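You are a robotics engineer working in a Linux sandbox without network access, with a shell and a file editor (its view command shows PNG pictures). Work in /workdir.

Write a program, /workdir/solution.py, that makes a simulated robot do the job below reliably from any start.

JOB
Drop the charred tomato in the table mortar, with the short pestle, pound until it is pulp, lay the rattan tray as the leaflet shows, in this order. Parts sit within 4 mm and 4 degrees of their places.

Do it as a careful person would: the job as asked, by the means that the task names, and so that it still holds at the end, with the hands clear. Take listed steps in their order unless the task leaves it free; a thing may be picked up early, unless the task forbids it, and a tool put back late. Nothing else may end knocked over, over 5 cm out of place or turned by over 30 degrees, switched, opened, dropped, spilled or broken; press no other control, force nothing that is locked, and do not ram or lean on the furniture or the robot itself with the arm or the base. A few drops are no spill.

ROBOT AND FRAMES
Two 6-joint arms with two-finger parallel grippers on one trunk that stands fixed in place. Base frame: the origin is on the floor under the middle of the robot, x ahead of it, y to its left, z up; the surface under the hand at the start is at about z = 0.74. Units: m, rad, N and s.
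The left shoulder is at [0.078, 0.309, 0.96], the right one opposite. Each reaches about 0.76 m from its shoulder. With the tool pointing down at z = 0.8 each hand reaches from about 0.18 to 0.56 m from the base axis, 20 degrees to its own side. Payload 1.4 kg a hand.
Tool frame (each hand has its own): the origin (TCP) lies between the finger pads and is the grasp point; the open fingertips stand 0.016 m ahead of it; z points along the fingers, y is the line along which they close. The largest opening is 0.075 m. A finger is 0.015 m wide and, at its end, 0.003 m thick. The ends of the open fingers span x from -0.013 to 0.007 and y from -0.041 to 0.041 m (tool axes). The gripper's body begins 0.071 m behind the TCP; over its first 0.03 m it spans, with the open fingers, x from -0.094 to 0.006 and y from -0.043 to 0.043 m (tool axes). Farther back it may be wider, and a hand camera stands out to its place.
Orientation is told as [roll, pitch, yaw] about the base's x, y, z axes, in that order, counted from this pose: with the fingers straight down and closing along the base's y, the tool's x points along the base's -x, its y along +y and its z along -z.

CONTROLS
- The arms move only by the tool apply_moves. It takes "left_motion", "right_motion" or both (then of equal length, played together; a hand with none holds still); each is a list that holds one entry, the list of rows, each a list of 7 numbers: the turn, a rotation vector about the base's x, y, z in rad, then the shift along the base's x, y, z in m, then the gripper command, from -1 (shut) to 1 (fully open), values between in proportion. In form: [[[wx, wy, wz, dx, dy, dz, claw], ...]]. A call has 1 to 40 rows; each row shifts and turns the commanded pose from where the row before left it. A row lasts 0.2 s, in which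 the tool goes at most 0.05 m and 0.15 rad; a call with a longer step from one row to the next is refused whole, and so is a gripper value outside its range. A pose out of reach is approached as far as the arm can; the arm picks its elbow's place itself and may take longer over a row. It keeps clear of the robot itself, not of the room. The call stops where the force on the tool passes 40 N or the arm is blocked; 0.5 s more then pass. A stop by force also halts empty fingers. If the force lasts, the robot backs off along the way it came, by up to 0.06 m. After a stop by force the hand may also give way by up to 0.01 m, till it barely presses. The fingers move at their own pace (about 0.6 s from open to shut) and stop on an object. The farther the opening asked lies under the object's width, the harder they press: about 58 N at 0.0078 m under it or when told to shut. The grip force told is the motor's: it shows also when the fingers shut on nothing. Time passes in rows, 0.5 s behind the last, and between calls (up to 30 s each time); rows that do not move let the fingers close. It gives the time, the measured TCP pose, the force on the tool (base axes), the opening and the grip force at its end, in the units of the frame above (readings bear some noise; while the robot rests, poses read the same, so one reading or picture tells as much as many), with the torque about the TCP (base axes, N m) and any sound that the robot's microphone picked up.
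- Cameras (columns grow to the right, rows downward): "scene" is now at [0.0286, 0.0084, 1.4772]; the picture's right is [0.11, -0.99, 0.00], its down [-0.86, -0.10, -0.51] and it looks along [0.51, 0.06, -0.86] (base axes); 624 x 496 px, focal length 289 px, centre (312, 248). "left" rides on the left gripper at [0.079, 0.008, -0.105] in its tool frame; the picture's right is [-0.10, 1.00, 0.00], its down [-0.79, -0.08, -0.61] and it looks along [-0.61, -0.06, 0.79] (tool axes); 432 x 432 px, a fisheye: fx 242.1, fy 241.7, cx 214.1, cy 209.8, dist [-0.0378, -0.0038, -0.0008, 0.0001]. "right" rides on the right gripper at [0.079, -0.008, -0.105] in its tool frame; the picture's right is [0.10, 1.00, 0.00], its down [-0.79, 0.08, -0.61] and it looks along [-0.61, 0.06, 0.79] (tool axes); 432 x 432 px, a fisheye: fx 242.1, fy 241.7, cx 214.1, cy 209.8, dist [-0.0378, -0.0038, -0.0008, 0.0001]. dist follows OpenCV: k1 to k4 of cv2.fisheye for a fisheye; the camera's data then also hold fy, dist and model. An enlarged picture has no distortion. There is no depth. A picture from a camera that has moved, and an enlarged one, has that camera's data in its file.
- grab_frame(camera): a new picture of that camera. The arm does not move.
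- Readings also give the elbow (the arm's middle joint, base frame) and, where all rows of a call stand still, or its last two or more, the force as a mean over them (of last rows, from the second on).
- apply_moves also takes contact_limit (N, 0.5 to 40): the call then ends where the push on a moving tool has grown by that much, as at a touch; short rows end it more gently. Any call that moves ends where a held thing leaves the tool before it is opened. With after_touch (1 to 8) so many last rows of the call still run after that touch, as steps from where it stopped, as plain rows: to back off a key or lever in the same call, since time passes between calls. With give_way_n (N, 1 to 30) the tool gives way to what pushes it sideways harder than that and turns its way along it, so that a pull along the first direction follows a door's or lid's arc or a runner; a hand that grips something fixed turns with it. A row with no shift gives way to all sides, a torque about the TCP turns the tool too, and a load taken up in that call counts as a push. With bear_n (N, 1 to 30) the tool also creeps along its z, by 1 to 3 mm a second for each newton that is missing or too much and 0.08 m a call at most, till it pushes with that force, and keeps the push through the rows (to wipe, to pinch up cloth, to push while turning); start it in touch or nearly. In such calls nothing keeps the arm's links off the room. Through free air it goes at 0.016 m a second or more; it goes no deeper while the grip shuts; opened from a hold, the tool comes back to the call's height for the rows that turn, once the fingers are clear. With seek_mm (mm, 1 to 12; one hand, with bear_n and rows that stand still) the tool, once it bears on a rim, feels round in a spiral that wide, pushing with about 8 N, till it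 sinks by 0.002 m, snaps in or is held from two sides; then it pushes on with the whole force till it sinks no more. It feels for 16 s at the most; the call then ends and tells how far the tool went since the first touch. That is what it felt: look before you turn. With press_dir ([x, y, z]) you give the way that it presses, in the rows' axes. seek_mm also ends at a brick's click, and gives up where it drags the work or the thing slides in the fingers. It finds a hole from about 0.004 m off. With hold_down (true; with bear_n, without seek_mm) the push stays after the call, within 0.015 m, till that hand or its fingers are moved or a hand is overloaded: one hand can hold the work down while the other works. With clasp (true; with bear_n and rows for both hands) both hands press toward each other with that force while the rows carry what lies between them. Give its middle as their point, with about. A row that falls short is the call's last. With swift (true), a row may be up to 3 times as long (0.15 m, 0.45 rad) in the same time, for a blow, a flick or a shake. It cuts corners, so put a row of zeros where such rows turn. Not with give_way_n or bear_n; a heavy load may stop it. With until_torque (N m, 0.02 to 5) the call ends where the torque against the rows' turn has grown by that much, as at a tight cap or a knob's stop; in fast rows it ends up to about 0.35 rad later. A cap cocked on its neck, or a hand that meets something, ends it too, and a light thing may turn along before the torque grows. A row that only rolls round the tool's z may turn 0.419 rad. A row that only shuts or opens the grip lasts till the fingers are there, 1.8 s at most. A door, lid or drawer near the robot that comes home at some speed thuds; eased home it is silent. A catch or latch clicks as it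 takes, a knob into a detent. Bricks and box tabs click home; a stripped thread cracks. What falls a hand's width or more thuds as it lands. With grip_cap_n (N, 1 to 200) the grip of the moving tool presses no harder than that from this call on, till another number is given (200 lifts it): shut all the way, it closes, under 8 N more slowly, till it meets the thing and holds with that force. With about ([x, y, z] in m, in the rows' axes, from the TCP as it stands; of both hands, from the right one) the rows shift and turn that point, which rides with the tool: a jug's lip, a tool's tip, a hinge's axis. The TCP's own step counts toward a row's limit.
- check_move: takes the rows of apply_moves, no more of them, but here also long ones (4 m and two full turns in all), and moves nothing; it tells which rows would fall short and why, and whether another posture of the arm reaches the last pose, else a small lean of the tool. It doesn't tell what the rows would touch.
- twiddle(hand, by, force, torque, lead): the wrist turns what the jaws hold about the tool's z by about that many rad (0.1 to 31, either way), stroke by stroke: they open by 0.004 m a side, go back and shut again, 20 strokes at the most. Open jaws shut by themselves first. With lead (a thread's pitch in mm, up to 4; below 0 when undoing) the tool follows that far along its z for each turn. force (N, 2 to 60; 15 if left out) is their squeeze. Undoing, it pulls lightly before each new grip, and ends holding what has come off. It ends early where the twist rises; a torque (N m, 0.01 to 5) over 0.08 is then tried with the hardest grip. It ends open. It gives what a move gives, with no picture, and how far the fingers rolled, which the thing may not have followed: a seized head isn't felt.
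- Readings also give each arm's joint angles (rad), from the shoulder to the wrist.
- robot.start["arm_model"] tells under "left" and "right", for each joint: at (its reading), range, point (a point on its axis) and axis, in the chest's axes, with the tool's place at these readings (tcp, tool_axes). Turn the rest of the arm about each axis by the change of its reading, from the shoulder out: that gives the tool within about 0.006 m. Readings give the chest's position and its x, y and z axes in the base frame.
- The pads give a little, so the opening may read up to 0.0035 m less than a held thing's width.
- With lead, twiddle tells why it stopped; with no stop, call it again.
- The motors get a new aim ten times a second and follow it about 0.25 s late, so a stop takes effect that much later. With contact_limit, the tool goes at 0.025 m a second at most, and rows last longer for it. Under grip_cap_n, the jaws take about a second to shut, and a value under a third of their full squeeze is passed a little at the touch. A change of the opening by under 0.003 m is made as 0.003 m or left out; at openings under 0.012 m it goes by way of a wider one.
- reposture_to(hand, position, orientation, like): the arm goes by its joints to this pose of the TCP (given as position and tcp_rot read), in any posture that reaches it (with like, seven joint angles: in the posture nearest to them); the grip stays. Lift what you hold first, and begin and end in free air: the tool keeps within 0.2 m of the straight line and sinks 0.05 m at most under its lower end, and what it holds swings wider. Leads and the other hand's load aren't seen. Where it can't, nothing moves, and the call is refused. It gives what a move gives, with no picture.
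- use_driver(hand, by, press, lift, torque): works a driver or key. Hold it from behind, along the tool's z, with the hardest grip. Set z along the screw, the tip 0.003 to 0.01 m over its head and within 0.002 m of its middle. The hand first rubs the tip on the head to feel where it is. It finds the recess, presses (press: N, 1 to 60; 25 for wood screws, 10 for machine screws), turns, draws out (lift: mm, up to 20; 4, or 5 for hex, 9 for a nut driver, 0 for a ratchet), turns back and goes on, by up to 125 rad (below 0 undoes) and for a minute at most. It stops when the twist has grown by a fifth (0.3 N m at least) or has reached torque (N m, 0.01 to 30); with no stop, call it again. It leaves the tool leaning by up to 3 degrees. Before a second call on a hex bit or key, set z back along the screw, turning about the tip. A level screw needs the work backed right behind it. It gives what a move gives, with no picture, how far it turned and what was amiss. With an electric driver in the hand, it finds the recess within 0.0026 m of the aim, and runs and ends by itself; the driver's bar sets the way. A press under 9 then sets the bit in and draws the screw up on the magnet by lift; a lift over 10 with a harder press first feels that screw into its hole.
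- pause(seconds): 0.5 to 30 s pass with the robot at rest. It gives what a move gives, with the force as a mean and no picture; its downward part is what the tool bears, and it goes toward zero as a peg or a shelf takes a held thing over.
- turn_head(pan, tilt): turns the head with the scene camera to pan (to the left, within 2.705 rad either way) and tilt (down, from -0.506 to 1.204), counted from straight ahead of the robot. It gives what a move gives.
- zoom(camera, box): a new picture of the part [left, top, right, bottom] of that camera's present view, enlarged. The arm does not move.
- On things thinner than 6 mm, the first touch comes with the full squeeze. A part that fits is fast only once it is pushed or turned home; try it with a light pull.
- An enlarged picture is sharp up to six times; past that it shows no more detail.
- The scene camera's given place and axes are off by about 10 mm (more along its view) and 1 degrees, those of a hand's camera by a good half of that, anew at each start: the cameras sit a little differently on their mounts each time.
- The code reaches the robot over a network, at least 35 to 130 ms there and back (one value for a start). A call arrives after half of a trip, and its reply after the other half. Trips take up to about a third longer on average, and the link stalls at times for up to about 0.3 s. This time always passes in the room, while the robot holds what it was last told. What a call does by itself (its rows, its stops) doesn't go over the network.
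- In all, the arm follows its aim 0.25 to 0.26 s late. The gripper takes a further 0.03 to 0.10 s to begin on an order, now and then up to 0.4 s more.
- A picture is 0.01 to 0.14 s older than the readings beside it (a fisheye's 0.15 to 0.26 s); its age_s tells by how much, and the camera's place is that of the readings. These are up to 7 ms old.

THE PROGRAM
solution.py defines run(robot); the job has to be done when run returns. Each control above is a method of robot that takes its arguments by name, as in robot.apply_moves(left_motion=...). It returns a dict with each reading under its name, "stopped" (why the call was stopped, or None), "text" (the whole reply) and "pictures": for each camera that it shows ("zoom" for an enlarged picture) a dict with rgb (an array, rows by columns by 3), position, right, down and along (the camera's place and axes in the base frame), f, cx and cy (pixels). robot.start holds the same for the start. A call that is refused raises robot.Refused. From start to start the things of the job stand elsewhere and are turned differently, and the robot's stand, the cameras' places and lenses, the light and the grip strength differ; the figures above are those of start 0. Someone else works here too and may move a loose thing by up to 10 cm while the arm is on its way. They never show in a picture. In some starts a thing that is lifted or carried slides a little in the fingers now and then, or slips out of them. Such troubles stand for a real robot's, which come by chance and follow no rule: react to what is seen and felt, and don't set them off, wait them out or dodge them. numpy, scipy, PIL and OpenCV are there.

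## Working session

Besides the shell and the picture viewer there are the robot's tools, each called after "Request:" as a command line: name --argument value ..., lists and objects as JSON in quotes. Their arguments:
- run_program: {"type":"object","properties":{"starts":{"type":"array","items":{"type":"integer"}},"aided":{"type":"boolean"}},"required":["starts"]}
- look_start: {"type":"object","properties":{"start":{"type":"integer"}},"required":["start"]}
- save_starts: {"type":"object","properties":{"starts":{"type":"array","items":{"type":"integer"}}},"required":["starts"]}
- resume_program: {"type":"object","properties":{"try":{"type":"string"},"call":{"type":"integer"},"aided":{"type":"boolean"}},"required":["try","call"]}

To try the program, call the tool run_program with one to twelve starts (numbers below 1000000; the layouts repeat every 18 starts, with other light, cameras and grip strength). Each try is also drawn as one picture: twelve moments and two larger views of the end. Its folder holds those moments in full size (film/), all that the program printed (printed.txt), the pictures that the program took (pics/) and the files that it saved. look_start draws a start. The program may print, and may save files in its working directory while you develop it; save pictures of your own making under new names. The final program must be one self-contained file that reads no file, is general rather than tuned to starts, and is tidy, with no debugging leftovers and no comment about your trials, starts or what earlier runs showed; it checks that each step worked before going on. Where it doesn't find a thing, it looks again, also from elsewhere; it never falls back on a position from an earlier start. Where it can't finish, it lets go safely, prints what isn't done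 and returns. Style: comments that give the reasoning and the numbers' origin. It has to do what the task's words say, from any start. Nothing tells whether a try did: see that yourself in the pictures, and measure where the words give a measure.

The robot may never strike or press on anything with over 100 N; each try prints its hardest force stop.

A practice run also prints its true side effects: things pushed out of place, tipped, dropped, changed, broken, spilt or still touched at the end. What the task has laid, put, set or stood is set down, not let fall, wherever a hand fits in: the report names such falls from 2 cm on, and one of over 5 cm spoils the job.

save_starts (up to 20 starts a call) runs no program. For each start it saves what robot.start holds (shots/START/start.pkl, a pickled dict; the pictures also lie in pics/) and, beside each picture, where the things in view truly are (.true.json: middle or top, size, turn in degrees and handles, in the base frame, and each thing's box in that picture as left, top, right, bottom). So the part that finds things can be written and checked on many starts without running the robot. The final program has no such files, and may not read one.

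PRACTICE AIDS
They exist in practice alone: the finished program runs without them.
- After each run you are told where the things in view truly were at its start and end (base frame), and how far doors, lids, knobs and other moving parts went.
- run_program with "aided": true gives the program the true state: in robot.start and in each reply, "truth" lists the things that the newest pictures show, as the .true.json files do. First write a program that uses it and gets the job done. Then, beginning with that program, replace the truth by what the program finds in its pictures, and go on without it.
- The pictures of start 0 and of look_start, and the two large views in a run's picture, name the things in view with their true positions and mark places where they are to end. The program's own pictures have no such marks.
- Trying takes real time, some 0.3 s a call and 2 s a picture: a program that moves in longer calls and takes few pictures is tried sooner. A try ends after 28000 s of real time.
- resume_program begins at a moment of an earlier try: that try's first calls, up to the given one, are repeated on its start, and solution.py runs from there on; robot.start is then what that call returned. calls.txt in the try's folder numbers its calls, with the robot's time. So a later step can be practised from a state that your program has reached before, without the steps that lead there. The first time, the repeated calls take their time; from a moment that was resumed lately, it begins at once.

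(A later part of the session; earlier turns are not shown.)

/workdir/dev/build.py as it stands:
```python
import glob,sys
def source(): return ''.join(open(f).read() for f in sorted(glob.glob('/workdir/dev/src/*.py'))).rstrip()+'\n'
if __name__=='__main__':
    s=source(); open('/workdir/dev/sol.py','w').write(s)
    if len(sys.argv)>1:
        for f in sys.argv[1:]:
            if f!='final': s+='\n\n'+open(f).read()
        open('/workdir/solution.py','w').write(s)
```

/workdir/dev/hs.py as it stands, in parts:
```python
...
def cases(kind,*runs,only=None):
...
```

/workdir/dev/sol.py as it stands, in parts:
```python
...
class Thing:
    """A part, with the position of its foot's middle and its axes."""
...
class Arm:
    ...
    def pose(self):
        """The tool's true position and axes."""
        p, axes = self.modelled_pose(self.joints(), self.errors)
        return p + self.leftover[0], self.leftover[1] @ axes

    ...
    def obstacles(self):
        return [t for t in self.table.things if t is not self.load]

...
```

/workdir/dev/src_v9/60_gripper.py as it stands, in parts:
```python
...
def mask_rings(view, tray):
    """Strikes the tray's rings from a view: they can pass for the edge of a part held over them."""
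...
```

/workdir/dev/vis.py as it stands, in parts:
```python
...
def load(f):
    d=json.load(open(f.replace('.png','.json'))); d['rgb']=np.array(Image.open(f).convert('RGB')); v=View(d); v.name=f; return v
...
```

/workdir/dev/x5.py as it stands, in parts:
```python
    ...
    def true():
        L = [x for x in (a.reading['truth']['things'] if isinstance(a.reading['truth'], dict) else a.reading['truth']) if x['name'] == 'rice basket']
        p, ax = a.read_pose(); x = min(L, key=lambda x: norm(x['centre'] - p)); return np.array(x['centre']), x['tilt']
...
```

```bash
cd /workdir/dev && cat src/00_head.py src/20_shapes.py; python chk.py 021 022 | cut -c1-28
```

```text
"""Pound the tomato in the mortar, then lay the rattan tray as the leaflet shows.

Every part is a solid of revolution of known size, so it is found by fitting its outline to
a picture.  The scene camera stands still and defines the frame in which the parts are kept.
The arms' readings are off by more than the 4 mm asked for, so each hand camera is located
against the tray's weave and the parts' outlines.  That calibrates the arm, and it guides the
last millimetres of every pick and every placing.  After each step the scene camera checks
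the table again, and the next step is chosen from what it shows.

Lengths are in metres and angles in radians unless a table says millimetres.
"""
from contextlib import suppress

import cv2
import numpy as np
from scipy.optimize import least_squares

MM = 0.001
UP = np.array([0.0, 0.0, 1.0])


class Setback(Exception):
    """A step went wrong in a way that another look and another attempt may mend."""


# ---------------------------------------------------------------------------------------------
# The parts
# ---------------------------------------------------------------------------------------------

class Shape:
    """A solid of revolution.

    profile: (radius, height) in mm, from the foot's middle outward, up and back to the axis.
    creases: corners of the profile that show as a line even where they are no silhouette.
    faint: corners that do not show, since the same material lies behind them.
    """
    CELL, FIELD = 0.5 * MM, 0.09    # grain of the distance table, and its reach round the solid

    def __init__(self, profile, creases=(), faint=(), step=2.5 * MM):
        self.profile = v = np.array(profile, float) * MM
        self.radius, self.height = v.max(0)
        self.step = step
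        self.sides = d = np.diff(v, axis=0)
        self.normals = unit(np.column_stack([d[:, 1], -d[:, 0]]))
        self.convex = np.r_[False, d[:-1, 0] * d[1:, 1] > d[:-1, 1] * d[1:, 0]]
        self.convex[list(faint)] = False
        self.creased = np.isin(np.arange(len(d)), creases)
        # An outline is made of arcs of the corners' circles and of lines along the sides.
        self.arcs = np.array([(i, a) for i in range(1, len(d)) for a in np.linspace(
            0, 2 * np.pi, max(8, int(2 * np.pi * v[i, 0] / step)), endpoint=False)])
        counts = np.maximum(1, norm(d) / step).astype(int)
        self.lines = np.array([(i, (k + 0.5) / n) for i, n in enumerate(counts)
                               for k in range(n) if self.normals[i, 0] > 1e-6])
        size = (np.array([self.height + 2 * self.FIELD, self.radius + self.FIELD]) / self.CELL)
        solid = np.zeros(size.astype(int), np.uint8)
        cv2.fillPoly(solid, [np.round((v + [0, self.FIELD]) / self.CELL).astype(np.int32)], 1)
        self.table = self.CELL * (cv2.distanceTransform(1 - solid, cv2.DIST_L2, 5)
                                  - cv2.distanceTransform(solid, cv2.DIST_L2, 5))

    def outline(self, eye):
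        """Points of the outline seen from eye, with their tangents and outward normals."""
        v, d, n = self.profile, self.sides, self.normals
        away = norm(eye[:2])
        i, angle = self.arcs[:, 0].astype(int), self.arcs[:, 1]
        below, above = (n[j, 0] * (away * np.cos(angle) - v[i, 0])
                        + n[j, 1] * (eye[2] - v[i, 1]) > 0 for j in (i - 1, i))
        shown = ((below != above) & self.convex[i]) | (below & above & self.creased[i])
        i, angle = i[shown], angle[shown]
        j, along = self.lines[:, 0].astype(int), self.lines[:, 1:]
        grazing = (v[j, 0] - n[j, 1] * (eye[2] - v[j, 1]) / n[j, 0]) / max(away, 1e-6)
        shown = np.tile(np.flatnonzero(abs(grazing) < 1), 2)
        j, along = j[shown], along[shown]
        sides = np.arccos(grazing[shown]) * np.repeat([1, -1], len(shown) // 2)
        spun = turn("z", np.r_[angle, sides] + np.arctan2(eye[1], eye[0]))
        points = np.insert(np.vstack([v[i], v[j] + along * d[j]]), 1, 0, axis=1)
        normals = np.insert(np.vstack([n[i - 1] + n[i], n[j]]), 1, 0, axis=1)
        tangents = np.vstack([np.tile([0, 1, 0], (len(i), 1)), np.insert(d[j], 1, 0, axis=1)])
        return apply(spun, points), apply(spun, unit(tangents)), apply(spun, normals)

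    def hit(self, eye, rays):
        """How far each ray goes till it meets one of the profile's cones; inf if it misses."""
        start = self.profile[:-1]
        rise = np.where(abs(self.sides[:, 1]) < 1e-5, 1e-5, self.sides[:, 1])
        slope = self.sides[:, 0] / rise
        radius, growth = start[:, 0] + slope * (eye[2] - start[:, 1]), rays[:, 2:] * slope
        a = (rays[:, :2] ** 2).sum(1)[:, None] - growth ** 2 + 1e-15
        b = (rays[:, :2] @ eye[:2])[:, None] - radius * growth
        square = b * b - a * (eye[:2] @ eye[:2] - radius ** 2)
        way = (np.sqrt(np.maximum(square, 0)) * [[[-1]], [[1]]] - b) / a
        along = (eye[2] + way * rays[:, 2:] - start[:, 1]) / rise
        met = (square > 0) & (along >= 0) & (along <= 1) & (way > 0)
        return np.where(met, way, np.inf).min((0, 2))

    def distance(self, points):
        rows = ((points[..., 2] + self.FIELD) / self.CELL + 0.5).astype(int)
        columns = (np.hypot(points[..., 0], points[..., 1]) / self.CELL + 0.5).astype(int)
        return self.table[rows.clip(0, len(self.table) - 1),
                          columns.clip(0, self.table.shape[1] - 1)]

    def skin(self, count):
        """Points spread evenly over the surface, along a golden-angle spiral."""
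        v = self.profile
        area = np.r_[0, np.cumsum(norm(self.sides) * (v[:-1, 0] + v[1:, 0]))]
        at = (np.arange(count) + 0.5) / count * area[-1]
        radius, height = (np.interp(at, area, v[:, k])[:, None] for k in (0, 1))
        return radius * heading(2.4 * np.arange(count)) + height * UP


def bun(radius, height, squareness):
    """The profile of a superellipsoid."""
    t = np.linspace(-np.pi / 2, np.pi / 2, 15)
    wide, high = abs(np.cos(t)) ** (2 / squareness), abs(np.sin(t)) ** (2 / squareness)
    return np.column_stack([radius * wide, height / 2 * (1 + np.sign(t) * high)])


def hoop(inner, outer, height):
    return [(0, 0), (outer, 0), (outer, height), (inner, height), (inner, 0.1), (0, 0.1)]


# Profiles as measured from the parts' outlines in enlarged pictures.
SHAPES = {
    "tray": Shape([(0, 0), (80, 0), (80, 60), (167.6, 61), (167.7, 83.3), (164.3, 86),
                   (161.3, 86), (160, 68.5), (0, 68.5)], faint=(6,), step=6 * MM),
    "mortar": Shape([(0, 0), (36.9, 0), (36.5, 10), (34, 14), (53.5, 75), (55.2, 77),
                     (55.2, 83), (48.5, 83), (31, 26.4), (20, 19), (0, 17)]),
    "pestle": Shape([(0, 0), (12, 3), (16.2, 12), (16.2, 30), (12.7, 71), (11, 135),
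                     (8.3, 140), (0, 140)]),
    "cup": Shape([(0, 0), (26, 0), (25, 40.5), (20.3, 40.5), (20.3, 0.1), (0, 0.1)]),
    "basket": Shape([(0, 0), (37.2, 0), (38, 12), (37.5, 68), (34.4, 68), (34.6, 13),
                     (0, 13)], creases=(2, 5)),
    "lid": Shape([(0, 28), (40, 28), (40, 0), (42.7, 0), (42.7, 28.2), (42.9, 31), (7.9, 32.2),
                  (9.4, 48), (6.3, 52), (0, 52)], creases=(4, 6)),
    "rice ball": Shape(bun(26.9, 45, 3)),
    "aubergine": Shape(bun(18.9, 33.8, 2.25)),
    "tomato": Shape(bun(22.3, 32, 2.2)),
    "mortar ring": Shape(hoop(40, 45, 8)),
    "basket ring": Shape(hoop(41, 46, 6.5)),
    "aubergine ring": Shape(hoop(22, 26, 6.5)),
}
# Lowest and highest (log red/green, log green/blue) of each material, the camera's cast taken
# off: what most of its pixels have, widened a little for colour thrown on it by its neighbours.
HUES = {
    "tray": ((0.18, 0.3), (0.42, 0.62)),
    "mortar": ((0.2, 0.0), (1.0, 0.55)),
    "pestle": ((0.22, 0.28), (0.42, 0.56)),
    "cup": ((0.03, 0.28), (0.28, 0.56)),
    "basket": ((0.08, 0.28), (0.27, 0.62)),
    "lid": ((0.08, 0.03), (0.7, 0.56)),
    "rice ball": ((-0.12, -0.02), (0.13, 0.24)),
    "aubergine": ((-0.38, 0.14), (-0.02, 0.75)),
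    "tomato": ((0.62, 0.05), (1.6, 0.65)),
    "mat": ((-0.75, 0.13), (-0.34, 0.38)),
}
TABLE = 0.740           # as the task gives it; the scene camera's height is fitted to this
MAT_FLOOR = 5 * MM      # the green serving trays' floor over the table
TRAY_FLOOR = 68.5 * MM  # the rattan tray's floor over its foot
# What goes into or onto what, and the height of its foot over that vessel's foot.
SEATS = {"tomato": ("mortar", 18 * MM), "pestle": ("cup", 0.0), "mortar": ("tray", TRAY_FLOOR),
         "aubergine": ("tray", TRAY_FLOOR), "basket": ("tray", TRAY_FLOOR),
         "rice ball": ("basket", 12 * MM), "lid": ("basket", 41.5 * MM)}
# The middles of the cane rings on the tray's floor, as measured in its picture.
RINGS = {"mortar": np.zeros((1, 3)), "basket": 0.113 * heading(np.radians([0, 120, 240])),
         "aubergine": 0.118 * heading(np.radians([60, 180, 300]))}


class Thing:
    """A part, with the position of its foot's middle and its axes."""

    def __init__(self, kind, p, axes=np.eye(3)):
        self.kind, self.shape = kind, SHAPES[kind]
        self.p, self.axes = np.array(p, float), axes
        self.held_at = None

    @property
    def middle(self):
        return self.p + self.axes[:, 2] * self.shape.height / 2

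    @property
    def hinge(self):
        """The point about which it is likeliest to turn: between the fingers if it is held."""
        return self.middle if self.held_at is None else self.held_at

    @property
    def size(self):
        """The radius of a ball round the middle that holds it all."""
        return np.hypot(self.shape.radius, self.shape.height / 2)

    @property
    def lean(self):
        return np.arccos(np.clip(self.axes[2, 2], -1, 1))

    def copy(self):
        return Thing(self.kind, self.p, self.axes)

    def solids(self):
        """The thing itself, and for the tray its rings as well."""
        rings = RINGS if self.kind == "tray" else {}
        return [self] + [Thing(f"{kind} ring", self.p + self.axes @ (middle + TRAY_FLOOR * UP))
                         for kind in rings for middle in rings[kind]]

    def outline(self, eye):
        points, tangents, normals = self.shape.outline((eye - self.p) @ self.axes)
        return self.p + points @ self.axes.T, tangents @ self.axes.T, normals @ self.axes.T

    def hit(self, eye, rays):
        way = np.full(len(rays), np.inf)
        to_middle = self.middle - eye
        near = to_middle @ to_middle - (rays @ to_middle) ** 2 < self.size ** 2
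        if near.any():
            way[near] = self.shape.hit((eye - self.p) @ self.axes, rays[near] @ self.axes)
        return way

    def distance(self, points):
        return self.shape.distance((points - self.p) @ self.axes)


class Place:
    """Where a part's foot belongs: at an offset from the vessel that takes it, or from the base."""

    def __init__(self, vessel, offset):
        self.vessel, self.offset = vessel, offset

    @property
    def p(self):
        if self.vessel is None:
            return self.offset
        return self.vessel.p + self.vessel.axes @ self.offset


def first_hit(things, eye, rays):
    return np.min([np.full(len(rays), np.inf)]
                  + [solid.hit(eye, rays) for t in things for solid in t.solids()], axis=0)


021_start101 mor(0,1) aub(0,
021_start102 mor(1,3) aub(-1
021_start45 mor(0,0) aub(-2,
021_start47 mor(0,1) aub(1,1
021_start48 mor(0,1) aub(0,-
021_start50 mor(1,-3) aub(0,
021_start54 mor(0,2) aub(-1,
021_start56 mor(-2,1) aub(0,
022_start46 mor(1,2) aub(2,1
022_start49 mor(-1,2) aub(0,
022_start51 mor(-3,3) aub(-2
022_start52 mor(2,3) aub(2,-
022_start53 mor(-1,1) aub(0,
022_start55 mor(-1,1) aub(1,
022_start65 mor(1,1) aub(0,1
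022_start66 mor(-1,4) aub(-2
022_start68 mor(0,-1) aub(0,
022_start72 mor(0,2) aub(1,-
022_start83 mor(-2,1) aub(0,
022_start84 mor(0,2) aub(0,-
```

```bash
cd /workdir/dev && cat src/40_fit.py; cat hs.py
```

```text
# ---------------------------------------------------------------------------------------------
# Fitting outlines and the weave
# ---------------------------------------------------------------------------------------------

EDGE_WEIGHTS = np.float32([0.7, 2.5, 1.5])  # hue counts most, since shadows have edges too


def doubt(across, up, lean=1e-5, yaw=1e-5):
    """Standard deviations of a pose, in the base's axes."""
    return np.array([across, across, up, lean, lean, yaw])


KNOWN = doubt(0.8 * MM, 0.5 * MM, 0.02)  # as the scene camera has measured it; no shape is perfect
STANDING = doubt(0.02, 0.01 * MM)        # upright on a known floor, anywhere near
EDGE_NOISE, SWELL = 0.5, 0.2             # pixels, of one edge point and of a whole outline's width


def visible_outline(view, thing, others=()):
    """The outline's points that nothing hides, their pixels, and the normals in the picture."""
    points, tangents, outward = thing.outline(view.p)
    pixels = view.project(points)
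    normals = unit(view.project(points + 1e-5 * tangents) - pixels)[:, ::-1] * [-1, 1]
    normals *= np.sign(((view.project(points + 1e-5 * outward) - pixels) * normals).sum(1))[:, None]
    seen = view.shows(pixels)
    blockers = [thing] + [t for t in others if t is not thing]
    way = first_hit(blockers, view.p, view.rays((pixels + 1.5 * normals)[seen]))
    seen[seen] = way > norm(points[seen] - view.p) - 6 * MM
    return points[seen], pixels[seen], normals[seen]


def mostly_hidden(view, thing, others):
    return len(visible_outline(view, thing, others)[0]) < 0.3 * len(visible_outline(view, thing)[0])


def find_edges(view, kind, pixels, normals, reach):
    """The offset along each normal to the material's edge, and whether there is one."""
    steps = np.arange(-reach - 2, reach + 2.01, 0.5)
    sideways = np.arange(-2, 3)[:, None, None] * normals[:, ::-1] * [-1, 1]
    places = (pixels + sideways)[:, :, None] + normals[:, None] * steps[:, None]
    tone, rgb = sample(view.tones, places).mean(0), sample(view.rgb, places).mean(0)
    steps = steps[4:-4]
    inside, outside = (tone[:, :-8] + tone[:, 2:-6]) / 2, (tone[:, 8:] + tone[:, 6:-2]) / 2
    strength = norm((inside - outside) * EDGE_WEIGHTS) * view.shows(places[2, :, 4:-4])
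    strength /= 1 + (hue_gap(tone[:, :-8], kind) / 0.2) ** 2
    best = (strength * np.exp(-0.5 * (steps / reach) ** 2)).argmax(1)
    # Logarithms would drag a blurred edge to its dark side, so it is centred on plain values.
    weight = norm(rgb[:, 2:-6] - rgb[:, 6:-2]) ** 3 * (abs(steps - steps[best, None]) < 1.6)
    offsets = (weight * steps).sum(1) / (weight.sum(1) + 1e-9)
    return offsets, strength[np.arange(len(best)), best] > 0.1


def support(view, thing, others=()):
    """The share of the thing's visible outline that the picture bears out."""
    points, pixels, normals = visible_outline(view, thing, others)
    if len(points) < 10:
        return 0.0
    # The tomato is no true solid of revolution: its radius varies by 2.5 mm either way.
    slack = (3 if thing.kind == "tomato" else 0.4) * MM
    allowed = 0.7 + slack * view.focal[0] / norm(thing.middle - view.p)
    offsets, found = find_edges(view, thing.kind, pixels, normals, np.ceil(allowed + 2))
    return np.mean(found & (abs(offsets) < allowed))


def cover(view, thing, others=()):
    """The share of the thing's visible surface that has its material's hue."""
    points = thing.p + thing.shape.skin(150) @ thing.axes.T
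    points += 0.15 * (thing.middle - points)
    pixels, rays = view.project(points), unit(points - view.p)
    hidden = first_hit([t for t in others if t is not thing], view.p, rays)
    seen = view.shows(pixels) & (thing.hit(view.p, rays) < hidden)
    matching = hue_gap(sample(view.tones, pixels[seen]), thing.kind) == 0
    if thing.kind == "mortar":  # its shaded side is too dark to have a hue
        matching |= sample(view.rgb, pixels[seen]).max(1) < 25
    return matching.sum() / max(seen.sum(), 10)


def likeness(view, thing, others=()):
    """From 0 to 1.  Up to half of the tomato's skin is charred and has no telling hue."""
    coloured = 0.5 if thing.kind == "tomato" else 0.9
    return min(support(view, thing, others), cover(view, thing, others) / coloured)


def fit(views, doubts, others=(), reaches=(6, 3, 2), camera=None, marks=None):
    """Shifts things, and the camera if wanted, till the outlines lie on the pictures' edges.

    views share one camera pose.  doubts maps each thing to how well its pose is known.  others
    only hide.  camera is (pivot, doubt).  marks are (points, pixels) known in the first view.
    Returns the covariance of the camera's shift and turn about the pivot.
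    """
    pivot, camera_doubt = camera or (views[0].p, doubt(1e-6, 1e-6, 1e-6, 1e-6))
    # Light and background make an outline seem a little wider or narrower.  That is a seventh
    # unknown for each thing, lest it be taken for a change of distance.
    prior = np.concatenate([np.r_[d, SWELL] for d in (camera_doubt, *doubts.values())]) ** -2.0
    total, information = np.zeros(len(prior)), np.diag(prior)

    def equations(pull, points, k=None, thing=None):
        rows = np.zeros((len(points), len(prior)))
        rows[:, :6] = -np.hstack([pull, np.cross(points - pivot, pull)])
        if thing is not None:
            rows[:, 7 * k:7 * k + 6] = np.hstack([pull, np.cross(points - thing.hinge, pull)])
            rows[:, 7 * k + 6] = 1
        return rows

    for reach in reaches:
        rows, gaps, weights = [], [], []
        for view in views:
            for k, thing in enumerate(doubts, 1):
                points, pixels, normals = visible_outline(view, thing, {*doubts, *others})
                if len(points) == 0:
                    continue
                offsets, found = find_edges(view, thing.kind, pixels, normals, reach)
                pull = (normals[:, None] @ view.slopes(points))[:, 0]
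                rows.append(equations(pull, points, k, thing))
                gaps.append(offsets)
                # Points nearer together than 20 pixels share their errors.
                spacing = thing.shape.step * view.focal[0] / norm(points - view.p)
                weights.append(found * np.minimum(1, spacing / 20))
        if marks is not None:
            points, pixels = marks
            rows.append(equations(views[0].slopes(points).reshape(-1, 3), points.repeat(2, 0)))
            gaps.append((pixels - views[0].project(points)).ravel())
            weights.append(np.full(pixels.size, 2.0))
        if not rows:
            break
        rows, gaps, weights = np.vstack(rows), np.concatenate(gaps), np.concatenate(weights)
        step = np.zeros(len(prior))
        # Edges that disagree with the rest lose their weight by and by.
        for scale in np.array([4, 1, 0.5, 0.3, 0.3, 0.3]) * reach:
            trust = 1 / (1 + ((gaps - rows @ step) / scale) ** 2)
            weighted = rows.T * (weights * trust / EDGE_NOISE ** 2)
            information = weighted @ rows + np.diag(prior)
            step = np.linalg.solve(information, weighted @ gaps - prior * total)
        step[6::7] = 0
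        total += step
        for view in views:
            view.p = pivot + step[:3] + rot(step[3:6]) @ (view.p - pivot)
            view.axes = rot(step[3:6]) @ view.axes
        for thing, change in zip(doubts, step.reshape(-1, 7)[1:, :6]):
            thing.p = thing.hinge + change[:3] + rot(change[3:]) @ (thing.p - thing.hinge)
            thing.axes = rot(change[3:]) @ thing.axes
    return np.linalg.inv(information)[:6, :6]


def likely_places(view, kind, feet, others=(), axes=np.eye(3), count=6):
    """Of the candidate foot positions, those where colour and edges best suggest such a thing."""
    shape = SHAPES[kind]
    matching = (hue_gap(view.tones, kind) == 0) * view.open
    feet = feet[view.shows(view.project(feet + axes[:, 2] * shape.height / 2))]
    skin = shape.skin(12)
    skin = (skin + 0.25 * (UP * shape.height / 2 - skin)) @ axes.T
    colour = sample(matching, view.project(feet[:, None] + skin)).mean(1)
    feet, colour = feet[colour > 0.3], colour[colour > 0.3]
    for other in others:
        apart = other.distance(feet[:, None] + skin).min(1) > -MM
        feet, colour = feet[apart], colour[apart]
    smooth = blur(view.tones * EDGE_WEIGHTS, 1.5)
    score = np.zeros(len(feet))
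    # An outline hardly changes within 6 cm, so one serves for all candidates in such a cell.
    cells = np.floor(feet[:, :2] / 0.06) @ [1, 1000]
    for cell in np.unique(cells):
        group = np.flatnonzero(cells == cell)
        thing = Thing(kind, feet[group].mean(0), axes)
        points, _, normals = visible_outline(view, thing)
        every = len(points) // 50 + 1
        points, normals = points[::every], normals[::every]
        pixels = view.project(feet[group, None] + points - thing.p)
        contrast = norm(sample(smooth, pixels - 2 * normals) - sample(smooth, pixels + 2 * normals))
        score[group] = np.minimum(contrast, 0.5).sum(1) / max(len(normals), 20) * colour[group]
    places = []
    while len(places) < count and score.max(initial=0) > 0:
        places.append(feet[score.argmax()])
        score[norm(feet - places[-1]) < 0.6 * shape.radius] = 0
    return places


def candidates(view, kind, feet, others=(), pose_doubt=STANDING, axes=np.eye(3), count=5):
    """Things of this kind fitted at the likeliest of the feet.  Most of them won't be real."""
    things = [Thing(kind, p, axes) for p in likely_places(view, kind, feet, others, axes, count)]
    for thing in things:
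        fit([view], {thing: pose_doubt}, others)
    return things


class Weave:
    """The rattan tray's floor seen from above: a pattern in which a camera can place itself."""
    GRAIN, PATCH, HALF = 0.7 * MM, 14, 300  # a pixel; half a patch and half the map in pixels

    def __init__(self, view, tray, things):
        across = np.arange(-self.HALF, self.HALF) * self.GRAIN
        self.tray = tray
        self.grid = lattice(across, across, [TRAY_FLOOR]).reshape(len(across), -1, 3)
        self.pattern, self.mask = self.flatten(view, things)
        spots = lattice(*[np.arange(-200, 201, 20)] * 2)
        self.spots = spots[norm(spots) * self.GRAIN < 0.148] + self.HALF

    def flatten(self, view, things):
        """The floor as a map, and where it shows.  Only fine detail is kept, which shade spares."""
        floor = self.tray.p + self.grid @ self.tray.axes.T
        pixels, coarse = view.project(floor), floor[2::5, 2::5] - view.p
        way = first_hit(things, view.p, unit(coarse).reshape(-1, 3)).reshape(len(coarse), -1)
        free = np.float32(way > norm(coarse) - MM).repeat(5, 0).repeat(5, 1)
        mask = cv2.erode(free * view.shows(pixels), np.ones((5, 5)))
        grey = np.log(sample(view.rgb[..., :2].mean(2), pixels) + 10)
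        shade = blur(grey * mask, 4) / (blur(mask, 4) + 1e-6)
        return (blur(grey, 0.9) - shade).clip(-0.2, 0.2) * mask, mask

    def marks(self, view, things, reach):
        """Points of the floor and their pixels, looked for within reach; None if too few."""
        reach, half = int(reach / self.GRAIN), self.PATCH
        pattern, mask = self.flatten(view, things)
        sums = ((pattern, self.pattern), (pattern ** 2, self.mask), (mask, self.pattern ** 2),
                (mask, self.mask))
        enough, pairs = 0.4 * (2 * half + 1) ** 2, []

        def window(image, spot, size):
            return image[spot[0] - size:spot[0] + size + 1, spot[1] - size:spot[1] + size + 1]

        for spot in self.spots:
            if (window(mask, spot, half) * window(self.mask, spot, half)).sum() < enough:
                continue
            product, here, there, shared = (
                cv2.matchTemplate(window(a, spot, half + reach), window(b, spot, half),
                                  cv2.TM_CCORR) for a, b in sums)
            match = product / np.sqrt(abs(here * there) + 1e-6) * np.minimum(1, shared / enough)
            i, j = np.unravel_index(match.argmax(), match.shape)
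            if match[i, j] > 0.55 and 0 < min(i, j) and max(i, j) < 2 * reach:
                peak = [k + (a - c) / (2 * (a - 2 * b + c) - 1e-9) for k, (a, b, c) in
                        ((i, match[i - 1:i + 2, j]), (j, match[i, j - 1:j + 2]))]
                point = self.grid[tuple(spot)]
                pairs.append((point, point + np.r_[np.subtract(peak, reach), 0] * self.GRAIN))
        if len(pairs) < 8:
            return None
        points, found = self.tray.p + np.array(pairs).transpose(1, 0, 2) @ self.tray.axes.T
        # The weave nearly repeats, so only matches that agree on one plane are kept.
        agree = np.ravel(cv2.findHomography(points[:, :2], found[:, :2], cv2.RANSAC, MM)[1]) == 1
        return (points[agree], view.project(found[agree])) if agree.sum() >= 8 else None


"""held-part cases with truth"""
from ev import *
def cases(kind,*runs,only=None):
    for d in sorted(sum([glob.glob(f'/workdir/runs/{a}*') for a in runs],[])):
        if not os.path.exists(d+'/rec.pkl'): continue
        R=records(d); calls={r['n']:r for r in R if r['kind']=='call'}
        try: F=frame(R)
        except Exception: continue
        prev=None
        for r in R:
            if r['kind']!='look' or r.get('glance'): continue
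            h=r['arm']['hold']; fresh=not prev; prev=h
            if not(h and h[0]==kind) or (only and r['n'] not in only): continue
            a,v=look_view(d,R,r); p,ax=r['pose']; tr,tilt=true_mid(calls[r['n']],kind,p+ax@mid(Thing(*h)),F)
            def reset(a=a,r=r): a.hold=Thing(*r['before']['arm']['hold']); a.follow_load()
            yield f"{d[14:17]}_{d[23:]}/{r['n']}",a,v,fresh,tr,tilt,reset
```

```bash
cd /workdir/dev && cat show.py; for s in 57 61 58; do echo == $s; grep -A22 "PICK.*mortar" ../runs/023_start$s/log.txt | cut -c1-170; done
```

```text
"""show.py scale cols run:n[,n..] ..."""
from tools import *
scale=float(sys.argv[1]); ims=[]
for arg in sys.argv[3:]:
    d,ns=arg.split(':'); R=records(d)
    for n in ns.split(','):
        raw=n.endswith('r'); n=int(n.rstrip('r'))
        r=[r for r in R if r['kind']=='look' and r['n']==n]; rv=[r for r in R if r['kind']=='review' and r['first']<=n<=r['n']]
        if r and not raw: a,v=look_view(d,R,r[0]); im=overlay(v,a.table.things,scale,a.load)[:int(340*scale)]
        elif rv and not raw: T=table_from(d,R,rv[0],rv[0]['table'],n); v=T.picture(); im=overlay(v,T.things,scale*.692)
        else:
            im=npic(d,n)['rgb']; k=scale*432/im.shape[1]; im=cv2.resize(im,None,fx=k,fy=k,interpolation=cv2.INTER_CUBIC if k>1 else cv2.INTER_AREA)[:int(343*scale)]
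        ims.append(label(im,n))
mont(ims,int(sys.argv[2]))
== 57
119 180 PICK right mortar [ 314.2 -228.4  745. ] tilt 27
121 186   look [ 0.2 -0.2 -0.2] [ 0.  -0.  -0.1]
121 186   sight mortar [0.2 0.8 0. ]
122 188   settle 1 [-3.2 -2.9  3.7] [ 0.6 -0.3  1.9] ang 0.3
124 189   look [0.2 0.1 0. ] [-0.1  0.   0. ]
129 195   settle 5 [4.  1.8 2.2] [ 0.2 -0.5  0.3] ang 0.1
129 195   gripped w 34.7 f 0.0
132 199   gripped w 10.6 f 50.4
132 199   look [-0.2  1.  -0.4] [-0.  -0.   0.3] held [-4.7  9.4 -2.3] [-5.4 -1.   5.7] lean 6.1
132 199  PUT [414.7  82.1 808.5]
134 206   gripped w 10.6 f 50.7
134 206   look [ 0.8 -1.9  0.1] [-0.2 -0.2 -0.1] held [-0.  0.  0.] [0. 0. 0.] lean 4.3
136 208   gripped w 10.6 f 51.4
136 208   look [ 0.6 -1.  -0.5] [-0.   0.1 -0.1] held [ 3.8 -1.8 -1.7] [-0.7  2.  -1.8] lean 2.3
139 213   settle 3 [-1.1 -8.  -5.6] [ 0.1 -0.5 -0.2] ang 0.4
143 217   lower 4 [-1.  -0.6  0.4] F [ 1.3  1.  -2.8]
144 218   release off [-0.6 -1.7 -0.9] lean 0.1 F [2.5 2.1 1.6]
150 228 review mortar [0.5 5.  0. ]
150 228 DONE mortar [-0.1  3.3  0. ]
150 228 PICK right aubergine [ 554.5 -330.4  745. ] tilt 21
152 244   look [0.1 0.1 0.2] [-0.2  0.1  0. ]
152 244   sight aubergine [-0.  -0.3  0. ]
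152 244   settle 0 [-0.3 -0.6  6.5] [-0.3 -0.6  6.5] ang 0.3
== 61
125 180 PICK right mortar [ 363.8 -266.7  745. ] tilt 29
127 186   look [ 0.2 -0.5  1.1] [ 0.2 -0.1 -0.1]
127 186   sight mortar [0.5 0.7 0. ]
127 186   settle 0 [-1.6 -1.9  8. ] [-1.6 -1.9  8. ] ang 0.3
129 189   look [ 0.3  0.  -0.9] [-0.   0.1 -0.3]
131 191   settle 2 [0.1 1.4 0. ] [-0.4  0.7 -1.5] ang 0.1
131 191   gripped w 34.7 f 0.1
134 196   gripped w 10.1 f 51.1
134 196   look [-0.5  0.6 -0.6] [0.  0.1 0.2] held [-3.4 10.3 -3.1] [-6.4 -0.7  4.6] lean 6.9
134 196  PUT [480.7   2.6 808.5]
136 201   gripped w 10.1 f 51.3
136 201   look [ 0.4 -1.7  0.2] [-0.3 -0.2  0.1] held [ 3.1 -1.6 -1.6] [-0.6  1.6 -1.8] lean 5.0
138 203   gripped w 10.1 f 51.4
138 203   look [ 0.3 -0.3 -0.6] [-0.1  0.2 -0. ] held [ 0.  0. -0.] [0. 0. 0.] lean 1.4
139 205   settle 1 [ -2.8  -5.4 -11. ] [-0.8 -0.5 -2.5] ang 0.7
142 208   lower 3 [-0.4  0.   0.6] F [ 0.4  0.7 -3.9]
143 209   release off [-0.7 -1.  -0.8] lean 0.7 F [-0.8 -0.9 -0.8]
149 218 review mortar [1.6 4.3 0. ]
149 218 DONE mortar [0.9 3.3 0. ]
149 218 PICK right aubergine [ 586.1 -327.9  745. ] tilt 21
151 232   look [ 0.4 -0.4 -0.1] [-0.1  0.1 -0. ]
151 232   sight aubergine [-0.3 -0.3  0. ]
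151 232   settle 0 [ 0.3 -0.9  7. ] [ 0.3 -0.9  7. ] ang 0.5
== 58
116 169 PICK right mortar [ 368.2 -230.3  745. ] tilt 29
118 174   look [ 0.  -1.2  0.9] [ 0.3 -0.  -0.2]
118 174   sight mortar [0.2 0.8 0. ]
119 176   settle 1 [-1.1 -3.4  6.8] [ 1.1 -0.7  2.1] ang 0.2
121 178   look [-0.3  0.6 -0.4] [-0.1  0.1  0.1]
123 180   settle 2 [0.6 2.3 0.2] [-0.5  0.7 -0.8] ang 0.1
123 180   gripped w 34.8 f 0.0
126 184   gripped w 10.7 f 52.1
126 184   look [-0.9  1.  -1. ] [0.2 0.2 0.2] held [-2.2  7.7 -3. ] [-4.3  0.1  3.5] lean 5.3
126 184  PUT [479.3  43.3 808.5]
128 191   gripped w 10.7 f 52.2
128 191   look [ 1.3 -1.8 -0.4] [-0.5 -0.2 -0.1] held [0. 0. 0.] [0. 0. 0.] lean 4.7
130 193   gripped w 10.7 f 51.8
130 193   look [ 0.1 -0.   0.1] [-0.1 -0.1 -0. ] held [-0.  0. -0.] [0. 0. 0.] lean 1.3
131 195   settle 1 [-2.5 -4.  -7.4] [-0.5 -0.7 -1.2] ang 0.4
134 198   lower 3 [-0.1 -0.2  0.3] F [ 3.2  1.8 -4.2]
135 199   release off [ 0.6 -2.7 -1.6] lean 0.5 F [1.8 1.5 1.7]
141 208 review mortar [-1.   2.5  0. ]
141 208 DONE mortar [-0.4 -0.1  0. ]
141 208 PICK right aubergine [ 590.8 -290.7  745. ] tilt 18
143 223   look [ 0.3 -0.3  0. ] [-0.  0. -0.]
143 223   sight aubergine [-0.  -0.3  0. ]
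143 223   settle 0 [ 0.4 -1.4  7.6] [ 0.4 -1.4  7.6] ang 0.7
```

```bash
cd /workdir/dev && python show.py 2 2 ../runs/023_start57:132,134,136,136r && cat tools.py | head -60
```

```text
import sys,os,json,glob,pickle,time
sys.path.insert(0,'/workdir/dev')
import build; open('/workdir/dev/sol.py','w').write(build.source())
import sol
from sol import *
from PIL import Image
np.set_printoptions(precision=2,suppress=True,linewidth=200)
KIND={'charred tomato':'tomato','table mortar':'mortar','short pestle':'pestle','rattan tray':'tray','rice basket':'basket','sticky rice ball':'rice ball','basket lid':'lid','round aubergine':'aubergine'}
def pic(f):
    d=json.load(open(f.replace('.png','.json'))); d['rgb']=np.array(Image.open(f).convert('RGB')); return d
def true_things(T):
    if isinstance(T,int): T=json.load(open(f'/workdir/shots/{T%18}/pics/000_scene.true.json'))['things']
    L=[Thing(KIND[t['name']],[*t['centre'][:2],t['foot_top_z'][0]]) for t in T if t['name'] in KIND]
    return L+[Thing('cup',t.p) for t in L if t.kind=='pestle']
def mont(ims,cols,out='/tmp/a.png'):
    h=max(i.shape[0] for i in ims); w=max(i.shape[1] for i in ims); W=np.zeros((h*((len(ims)+cols-1)//cols),w*min(cols,len(ims)),3),np.uint8)
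    for k,i in enumerate(ims): W[h*(k//cols):h*(k//cols)+i.shape[0],w*(k%cols):w*(k%cols)+i.shape[1]]=i if i.ndim==3 else i[...,None]
    Image.fromarray(W).save(out)
def draw(v,pts,scale=1.,img=None,col=(0,255,255),r=0):
    if img is None: img=cv2.resize(v.rgb.astype(np.uint8),None,fx=scale,fy=scale,interpolation=cv2.INTER_CUBIC)
    for u in np.round((np.asarray(pts)+0.5)*scale-0.5).astype(int):
        if abs(u).max()<9999: cv2.circle(img,tuple(int(x) for x in u),r,col,-1)
    return img
def rdir(r): return r if os.path.isdir(str(r)) else sorted(glob.glob(f'/workdir/runs/*{r}'))[-1]
def records(d):
    f=open(rdir(d)+'/rec.pkl','rb'); out=[]
    while True:
        try: out.append(pickle.load(f))
        except Exception: return out
_P={}
def npic(d,n):
    d=rdir(d)
    if d not in _P: _P[d]=dict(zip([r['n'] for r in records(d) if r['kind']=='call' and r['name'] in('zoom','grab_frame')][::-1],sorted((f for f in glob.glob(d+'/pics/*.png') if '/000_' not in f),key=lambda f:-int(os.path.basename(f).split('_')[0]))))
    return pic(_P[d][n])
class Replay:
    Refused=KeyError
    def __init__(s,d,n,reading=None):
        s.d=rdir(d); s.n=n; root=open(s.d+'/parent.txt').read() if os.path.exists(s.d+'/parent.txt') else s.d; s.start=dict(reading or {},pictures={c:pic(f'{root}/pics/000_{c}.png') for c in ('scene','left','right')})
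    def grab_frame(s,camera): s.n+=1; return {'pictures':{camera:npic(s.d,s.n-1)}}
    def zoom(s,camera,box): s.n+=1; return {'pictures':{'zoom':npic(s.d,s.n-1)}}
_W={}
def table_from(d,R,r,t,n,reading=None):
    T=Table(Replay(d,n,reading)); T.things=[Thing(*x) for x in t['things']]; T.tray=T.all('tray')[0]; T.mats,T.stock=t['mats'],t['stock']; T.camera.p,T.camera.axes=t['cam']
    w=[x for x in R if x['kind']=='weave' and x['n']<n][0]
    if (d,w['n']) not in _W:
        v=View(dict(T.robot.start['pictures']['scene'],rgb=w['rgb']),T.cast); v.p,v.axes=w['pose']; v.focal,v.centre=w['focal'],w['centre']; _W.clear(); _W[d,w['n']]=Weave(v,Thing(*w['tray']),[Thing(*w['tray'])])
    T.weave=_W[d,w['n']]; T.weave.tray=T.tray; return T
def arm_from(d,R,r,before=True):
    s=r['before'] if before else r; st=s['arm']; T=table_from(d,R,r,s['table'],r['n'],st['reading']); a=Arm(T.robot,T,st['hand']); a.__dict__.update({k:v for k,v in st.items() if k!='cast'}); a.sightings=list(a.sightings)
    a.calibrated=True; a.hold=Thing(*st['hold']) if st['hold'] else None; a.load=T.things[st['load']] if st['load'] is not None else None; return a
def overlay(v,things,scale=1.,hi=None):
    im=draw(v,np.zeros((0,2)),scale)
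    for t in things: draw(v,visible_outline(v,t,things)[1],scale,im,(255,0,255) if t is hi else (0,255,255),int(scale>1.6))
    return im
def look_view(d,R,r):
    a=arm_from(d,R,r,False); v=a.picture(); mask_gripper(v,a.read('grip_width')); p,ax=r['pose']; v.p,v.axes=p+ax@a.mount[0],ax@a.mount[1]; return a,v
def label(im,s): return cv2.putText(np.ascontiguousarray(im),str(s),(4,im.shape[0]-8),0,.6,(255,255,0),2)

if os.path.exists('/tmp/a.png') and 'KEEP' not in os.environ: os.remove('/tmp/a.png')
def scatter(x,y,c=None,title='',w=260,h=240):
```

View /tmp/a.png

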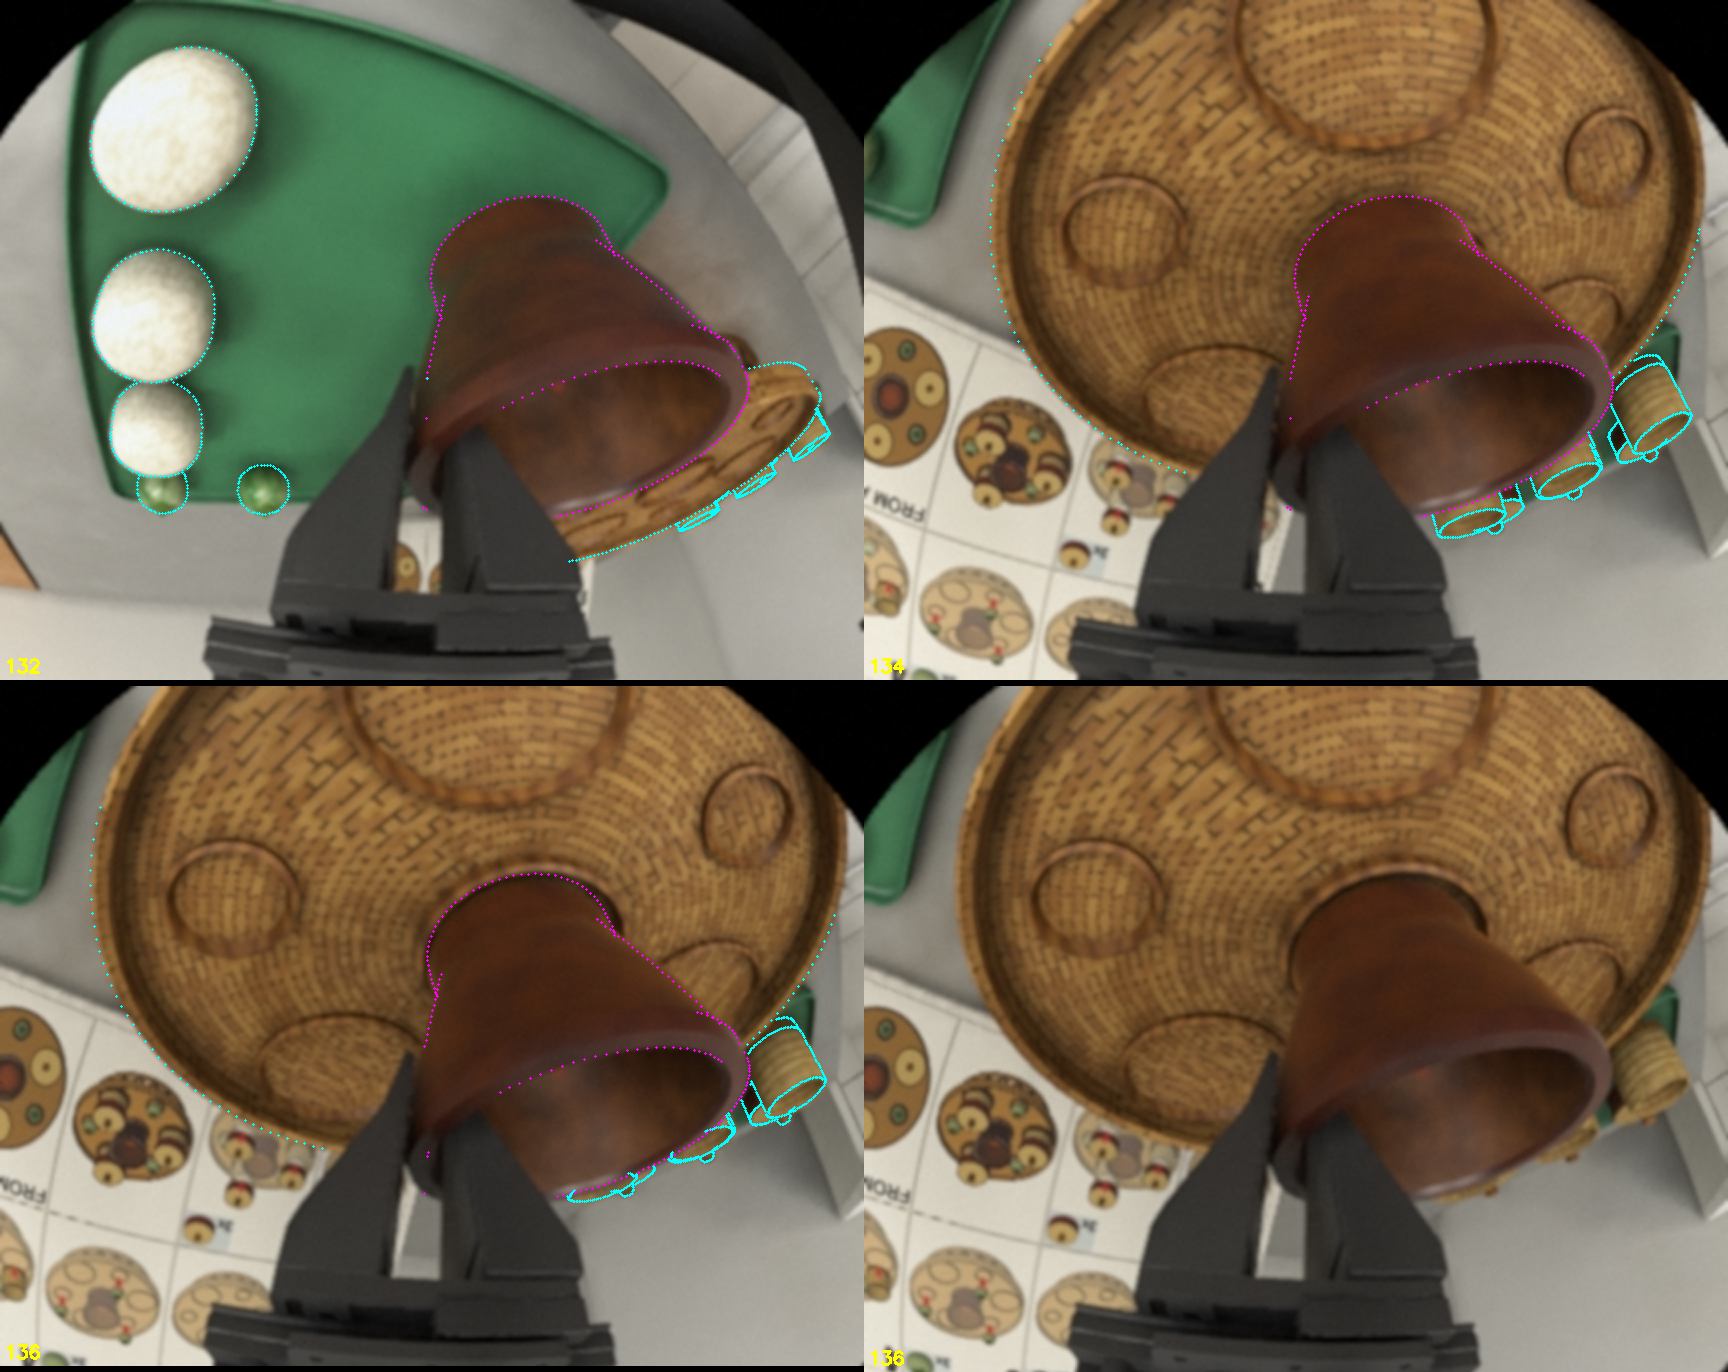

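```bash
cd /workdir/dev && cat > m1.py <<'E'
"""cache held-mortar cases"""
from hs import *
out=[]
for name,a,v,fresh,tr,tilt,reset in cases('mortar','019','020','021','022','023'):
    after=Thing('mortar',a.load.p,a.load.axes); reset(); mask_rings(v,a.table.tray)
    out.append(dict(name=name,v=v,fresh=fresh,tr=tr,tilt=tilt,after=(after.p,after.axes),hold=(a.hold.p,a.hold.axes),pose=a.pose(),others=[(t.kind,t.p,t.axes) for t in a.obstacles()],hand=a.hand))
pickle.dump(out,open('/tmp/mortar.pkl','wb')); print(len(out))
E
OMP_NUM_THREADS=1 python m1.py; ls -la /tmp/mortar.pkl; cat src/30_view.py | head -80; cat src/60_gripper.py | tail -40; python -c "
import json;print([t for t in json.load(open('/workdir/shots/0/pics/000_scene.true.json'))['things'] if 'mortar' in t['name']])"
```

```text
108
-rw-r--r-- 1 agent agent 504283005 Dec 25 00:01 /tmp/mortar.pkl
# ---------------------------------------------------------------------------------------------
# Pictures
# ---------------------------------------------------------------------------------------------

def blur(image, width):
    return cv2.GaussianBlur(image, (0, 0), width)


def tones(rgb):
    """Log brightness, log red/green and log green/blue: shade changes only the first."""
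    level = np.log(blur(rgb.astype(np.float32), 0.7) + 10)
    return np.dstack([level.mean(2), -np.diff(level, axis=2)])


def colour_cast(rgb):
    """A camera's cast.  Walls, floor, table and robot are grey, so it is the commonest hue."""
    hues = tones(rgb)[rgb.max(2) > 40][:, 1:]
    cast = np.median(hues, axis=0)
    for width in (0.2, 0.1, 0.05):
        cast = np.average(hues, axis=0, weights=(norm(hues - cast) < width) + 1e-9)
    return np.r_[0, cast].astype(np.float32)


def hue_gap(tone, kind):
    """How far the tones lie outside the material's hues."""
    low, high = np.float32(HUES[kind])
    return norm(tone[..., 1:] - tone[..., 1:].clip(low, high))


def sample(image, pixels):
    """The image between its pixels.  OpenCV takes the places as a table of limited width."""
    flat = pixels.reshape(-1, 2).astype(np.float32)
    table = np.pad(flat, ((0, 512 - len(flat) % 512), (0, 0))).reshape(-1, 512, 2)
    values = cv2.remap(image, table, None, cv2.INTER_LINEAR, borderMode=cv2.BORDER_REPLICATE)
    channels = image.shape[2:]
    return values.reshape(-1, *channels)[:len(flat)].reshape(pixels.shape[:-1] + channels)


class View:
    """A picture with its camera's lens, position p and axes."""

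    def __init__(self, picture, cast):
        self.rgb = picture["rgb"].astype(np.float32)
        self.tones = tones(self.rgb) - cast
        self.p = np.array(picture["position"], float)
        self.axes = rot(rotvec(np.column_stack([picture[k] for k in ("right", "down", "along")])))
        self.focal = np.array([picture["f"], picture.get("fy", picture["f"])])
        self.centre = np.array([picture["cx"], picture["cy"]]) - 0.5  # given from a pixel's edge
        self.fisheye = picture.get("dist")
        # The part of the picture that shows the room: no border, no black corners, no gripper.
        self.open = np.zeros(self.rgb.shape[:2], np.uint8)
        self.open[5:-5, 5:-5] = 1
        if self.fisheye is not None:
            rows, columns = np.indices(self.open.shape)
            self.open[norm((np.dstack([columns, rows]) - self.centre) / self.focal) > 0.93] = 0

    def bend(self, angle):
        return angle * np.polyval([*self.fisheye[::-1], 1], angle * angle)

    def project(self, points):
        q = (points - self.p) @ self.axes
        if self.fisheye is None:
            return q[..., :2] / np.maximum(q[..., 2:], 1e-3) * self.focal + self.centre
        angle = np.minimum(np.arctan2(norm(q[..., :2]), q[..., 2]), 1.7)
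        return unit(q[..., :2]) * self.bend(angle)[..., None] * self.focal + self.centre

    def rays(self, pixels):
        m = (pixels - self.centre) / self.focal
        if self.fisheye is not None:
            angle = bent = norm(m)
            for _ in range(6):
                angle = angle + bent - self.bend(angle)
            m = unit(m) * np.tan(np.clip(angle, 0, 1.5))[..., None]
        return unit(np.insert(m, 2, 1, axis=-1)) @ self.axes.T

    def on_level(self, pixels, z):
        rays = self.rays(pixels)
        return self.p + rays * (z - self.p[2]) / np.minimum(rays[..., 2:], -1e-3)

    def shows(self, pixels):

    The views are posed at the nominal mount.  Their mean blurs away what is behind the fingers.
    """
    view = views[0]
    light = blur(np.mean([v.rgb.max(2) for v in views], 0), 0.6)
    along = np.r_[np.linspace(0.05, 0.95, 14), 1.5, 2.4, 2.5, 2.6, 3.5, np.linspace(4.05, 4.95, 14)]
    sides = np.diff(FINGER_SKYLINE, axis=0)[along.astype(int)]
    points = FINGER_SKYLINE[along.astype(int)] + sides * (along % 1)[:, None] + [0, opening / 2, 0]
    points = np.vstack([points, points * [1, -1, 1]])
    sides = np.vstack([sides, sides * [-1, 1, -1]])
    normals = unit(view.project(points + 1e-3 * sides) - view.project(points))[:, ::-1] * [1, -1]

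    # First a search over three times the mount's stated error, then a fit to the edges found.
    slope = np.dstack(np.gradient(blur(np.log(light + 10), 1.5))[::-1])
    shifts = MM * lattice(*[np.arange(-16, 17)] * 2, np.arange(-33, 34, 3)) @ view.axes.T
    rise = (sample(slope, view.project(points - shifts[:, None])) * normals).sum(2)
    start, axes = view.p, view.axes
    spread = np.array([0.006, 0.006, 0.006, 0.007, 0.007, 0.007])

    def pixels(change):
        view.p, view.axes = start + change[:3], rot(change[3:]) @ axes
        return view.project(points)

    def misfit(change, edges):
        off = ((pixels(change) - edges) * normals).sum(1) / 0.3
        return np.r_[np.sign(off) * np.sqrt(2 * np.log1p(off ** 2 / 2)), change / spread]

    change = np.r_[shifts[rise.clip(-0.02, 0.06).sum(1).argmax()], 0, 0, 0]
    for reach in (5, 3, 2):
        steps, at = np.arange(-reach - 1, reach + 1.01, 0.25), pixels(change)
        levels = sample(light, at[:, None] + normals[:, None] * steps[:, None])
        jump, steps = levels[:, 8:] - levels[:, :-8], steps[4:-4]
        best = steps[(jump / (levels[:, :-8] + 10)).argmax(1)]
        weight = np.maximum(jump, 0) ** 3 * (abs(steps - best[:, None]) < 1.6) + 1e-9
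        edges = at + normals * (weight @ steps / weight.sum(1))[:, None]
        change = least_squares(misfit, change, x_scale=spread, args=(edges,)).x
    pixels(change)
    return view.p, view.axes


[{'name': 'table mortar', 'centre': [0.406, -0.24, 0.786], 'size': [0.111, 0.108, 0.083], 'yaw': -88.0, 'tilt': 0, 'foot_top_z': [0.745, 0.828], 'box': [399, 247, 444, 292]}]
```

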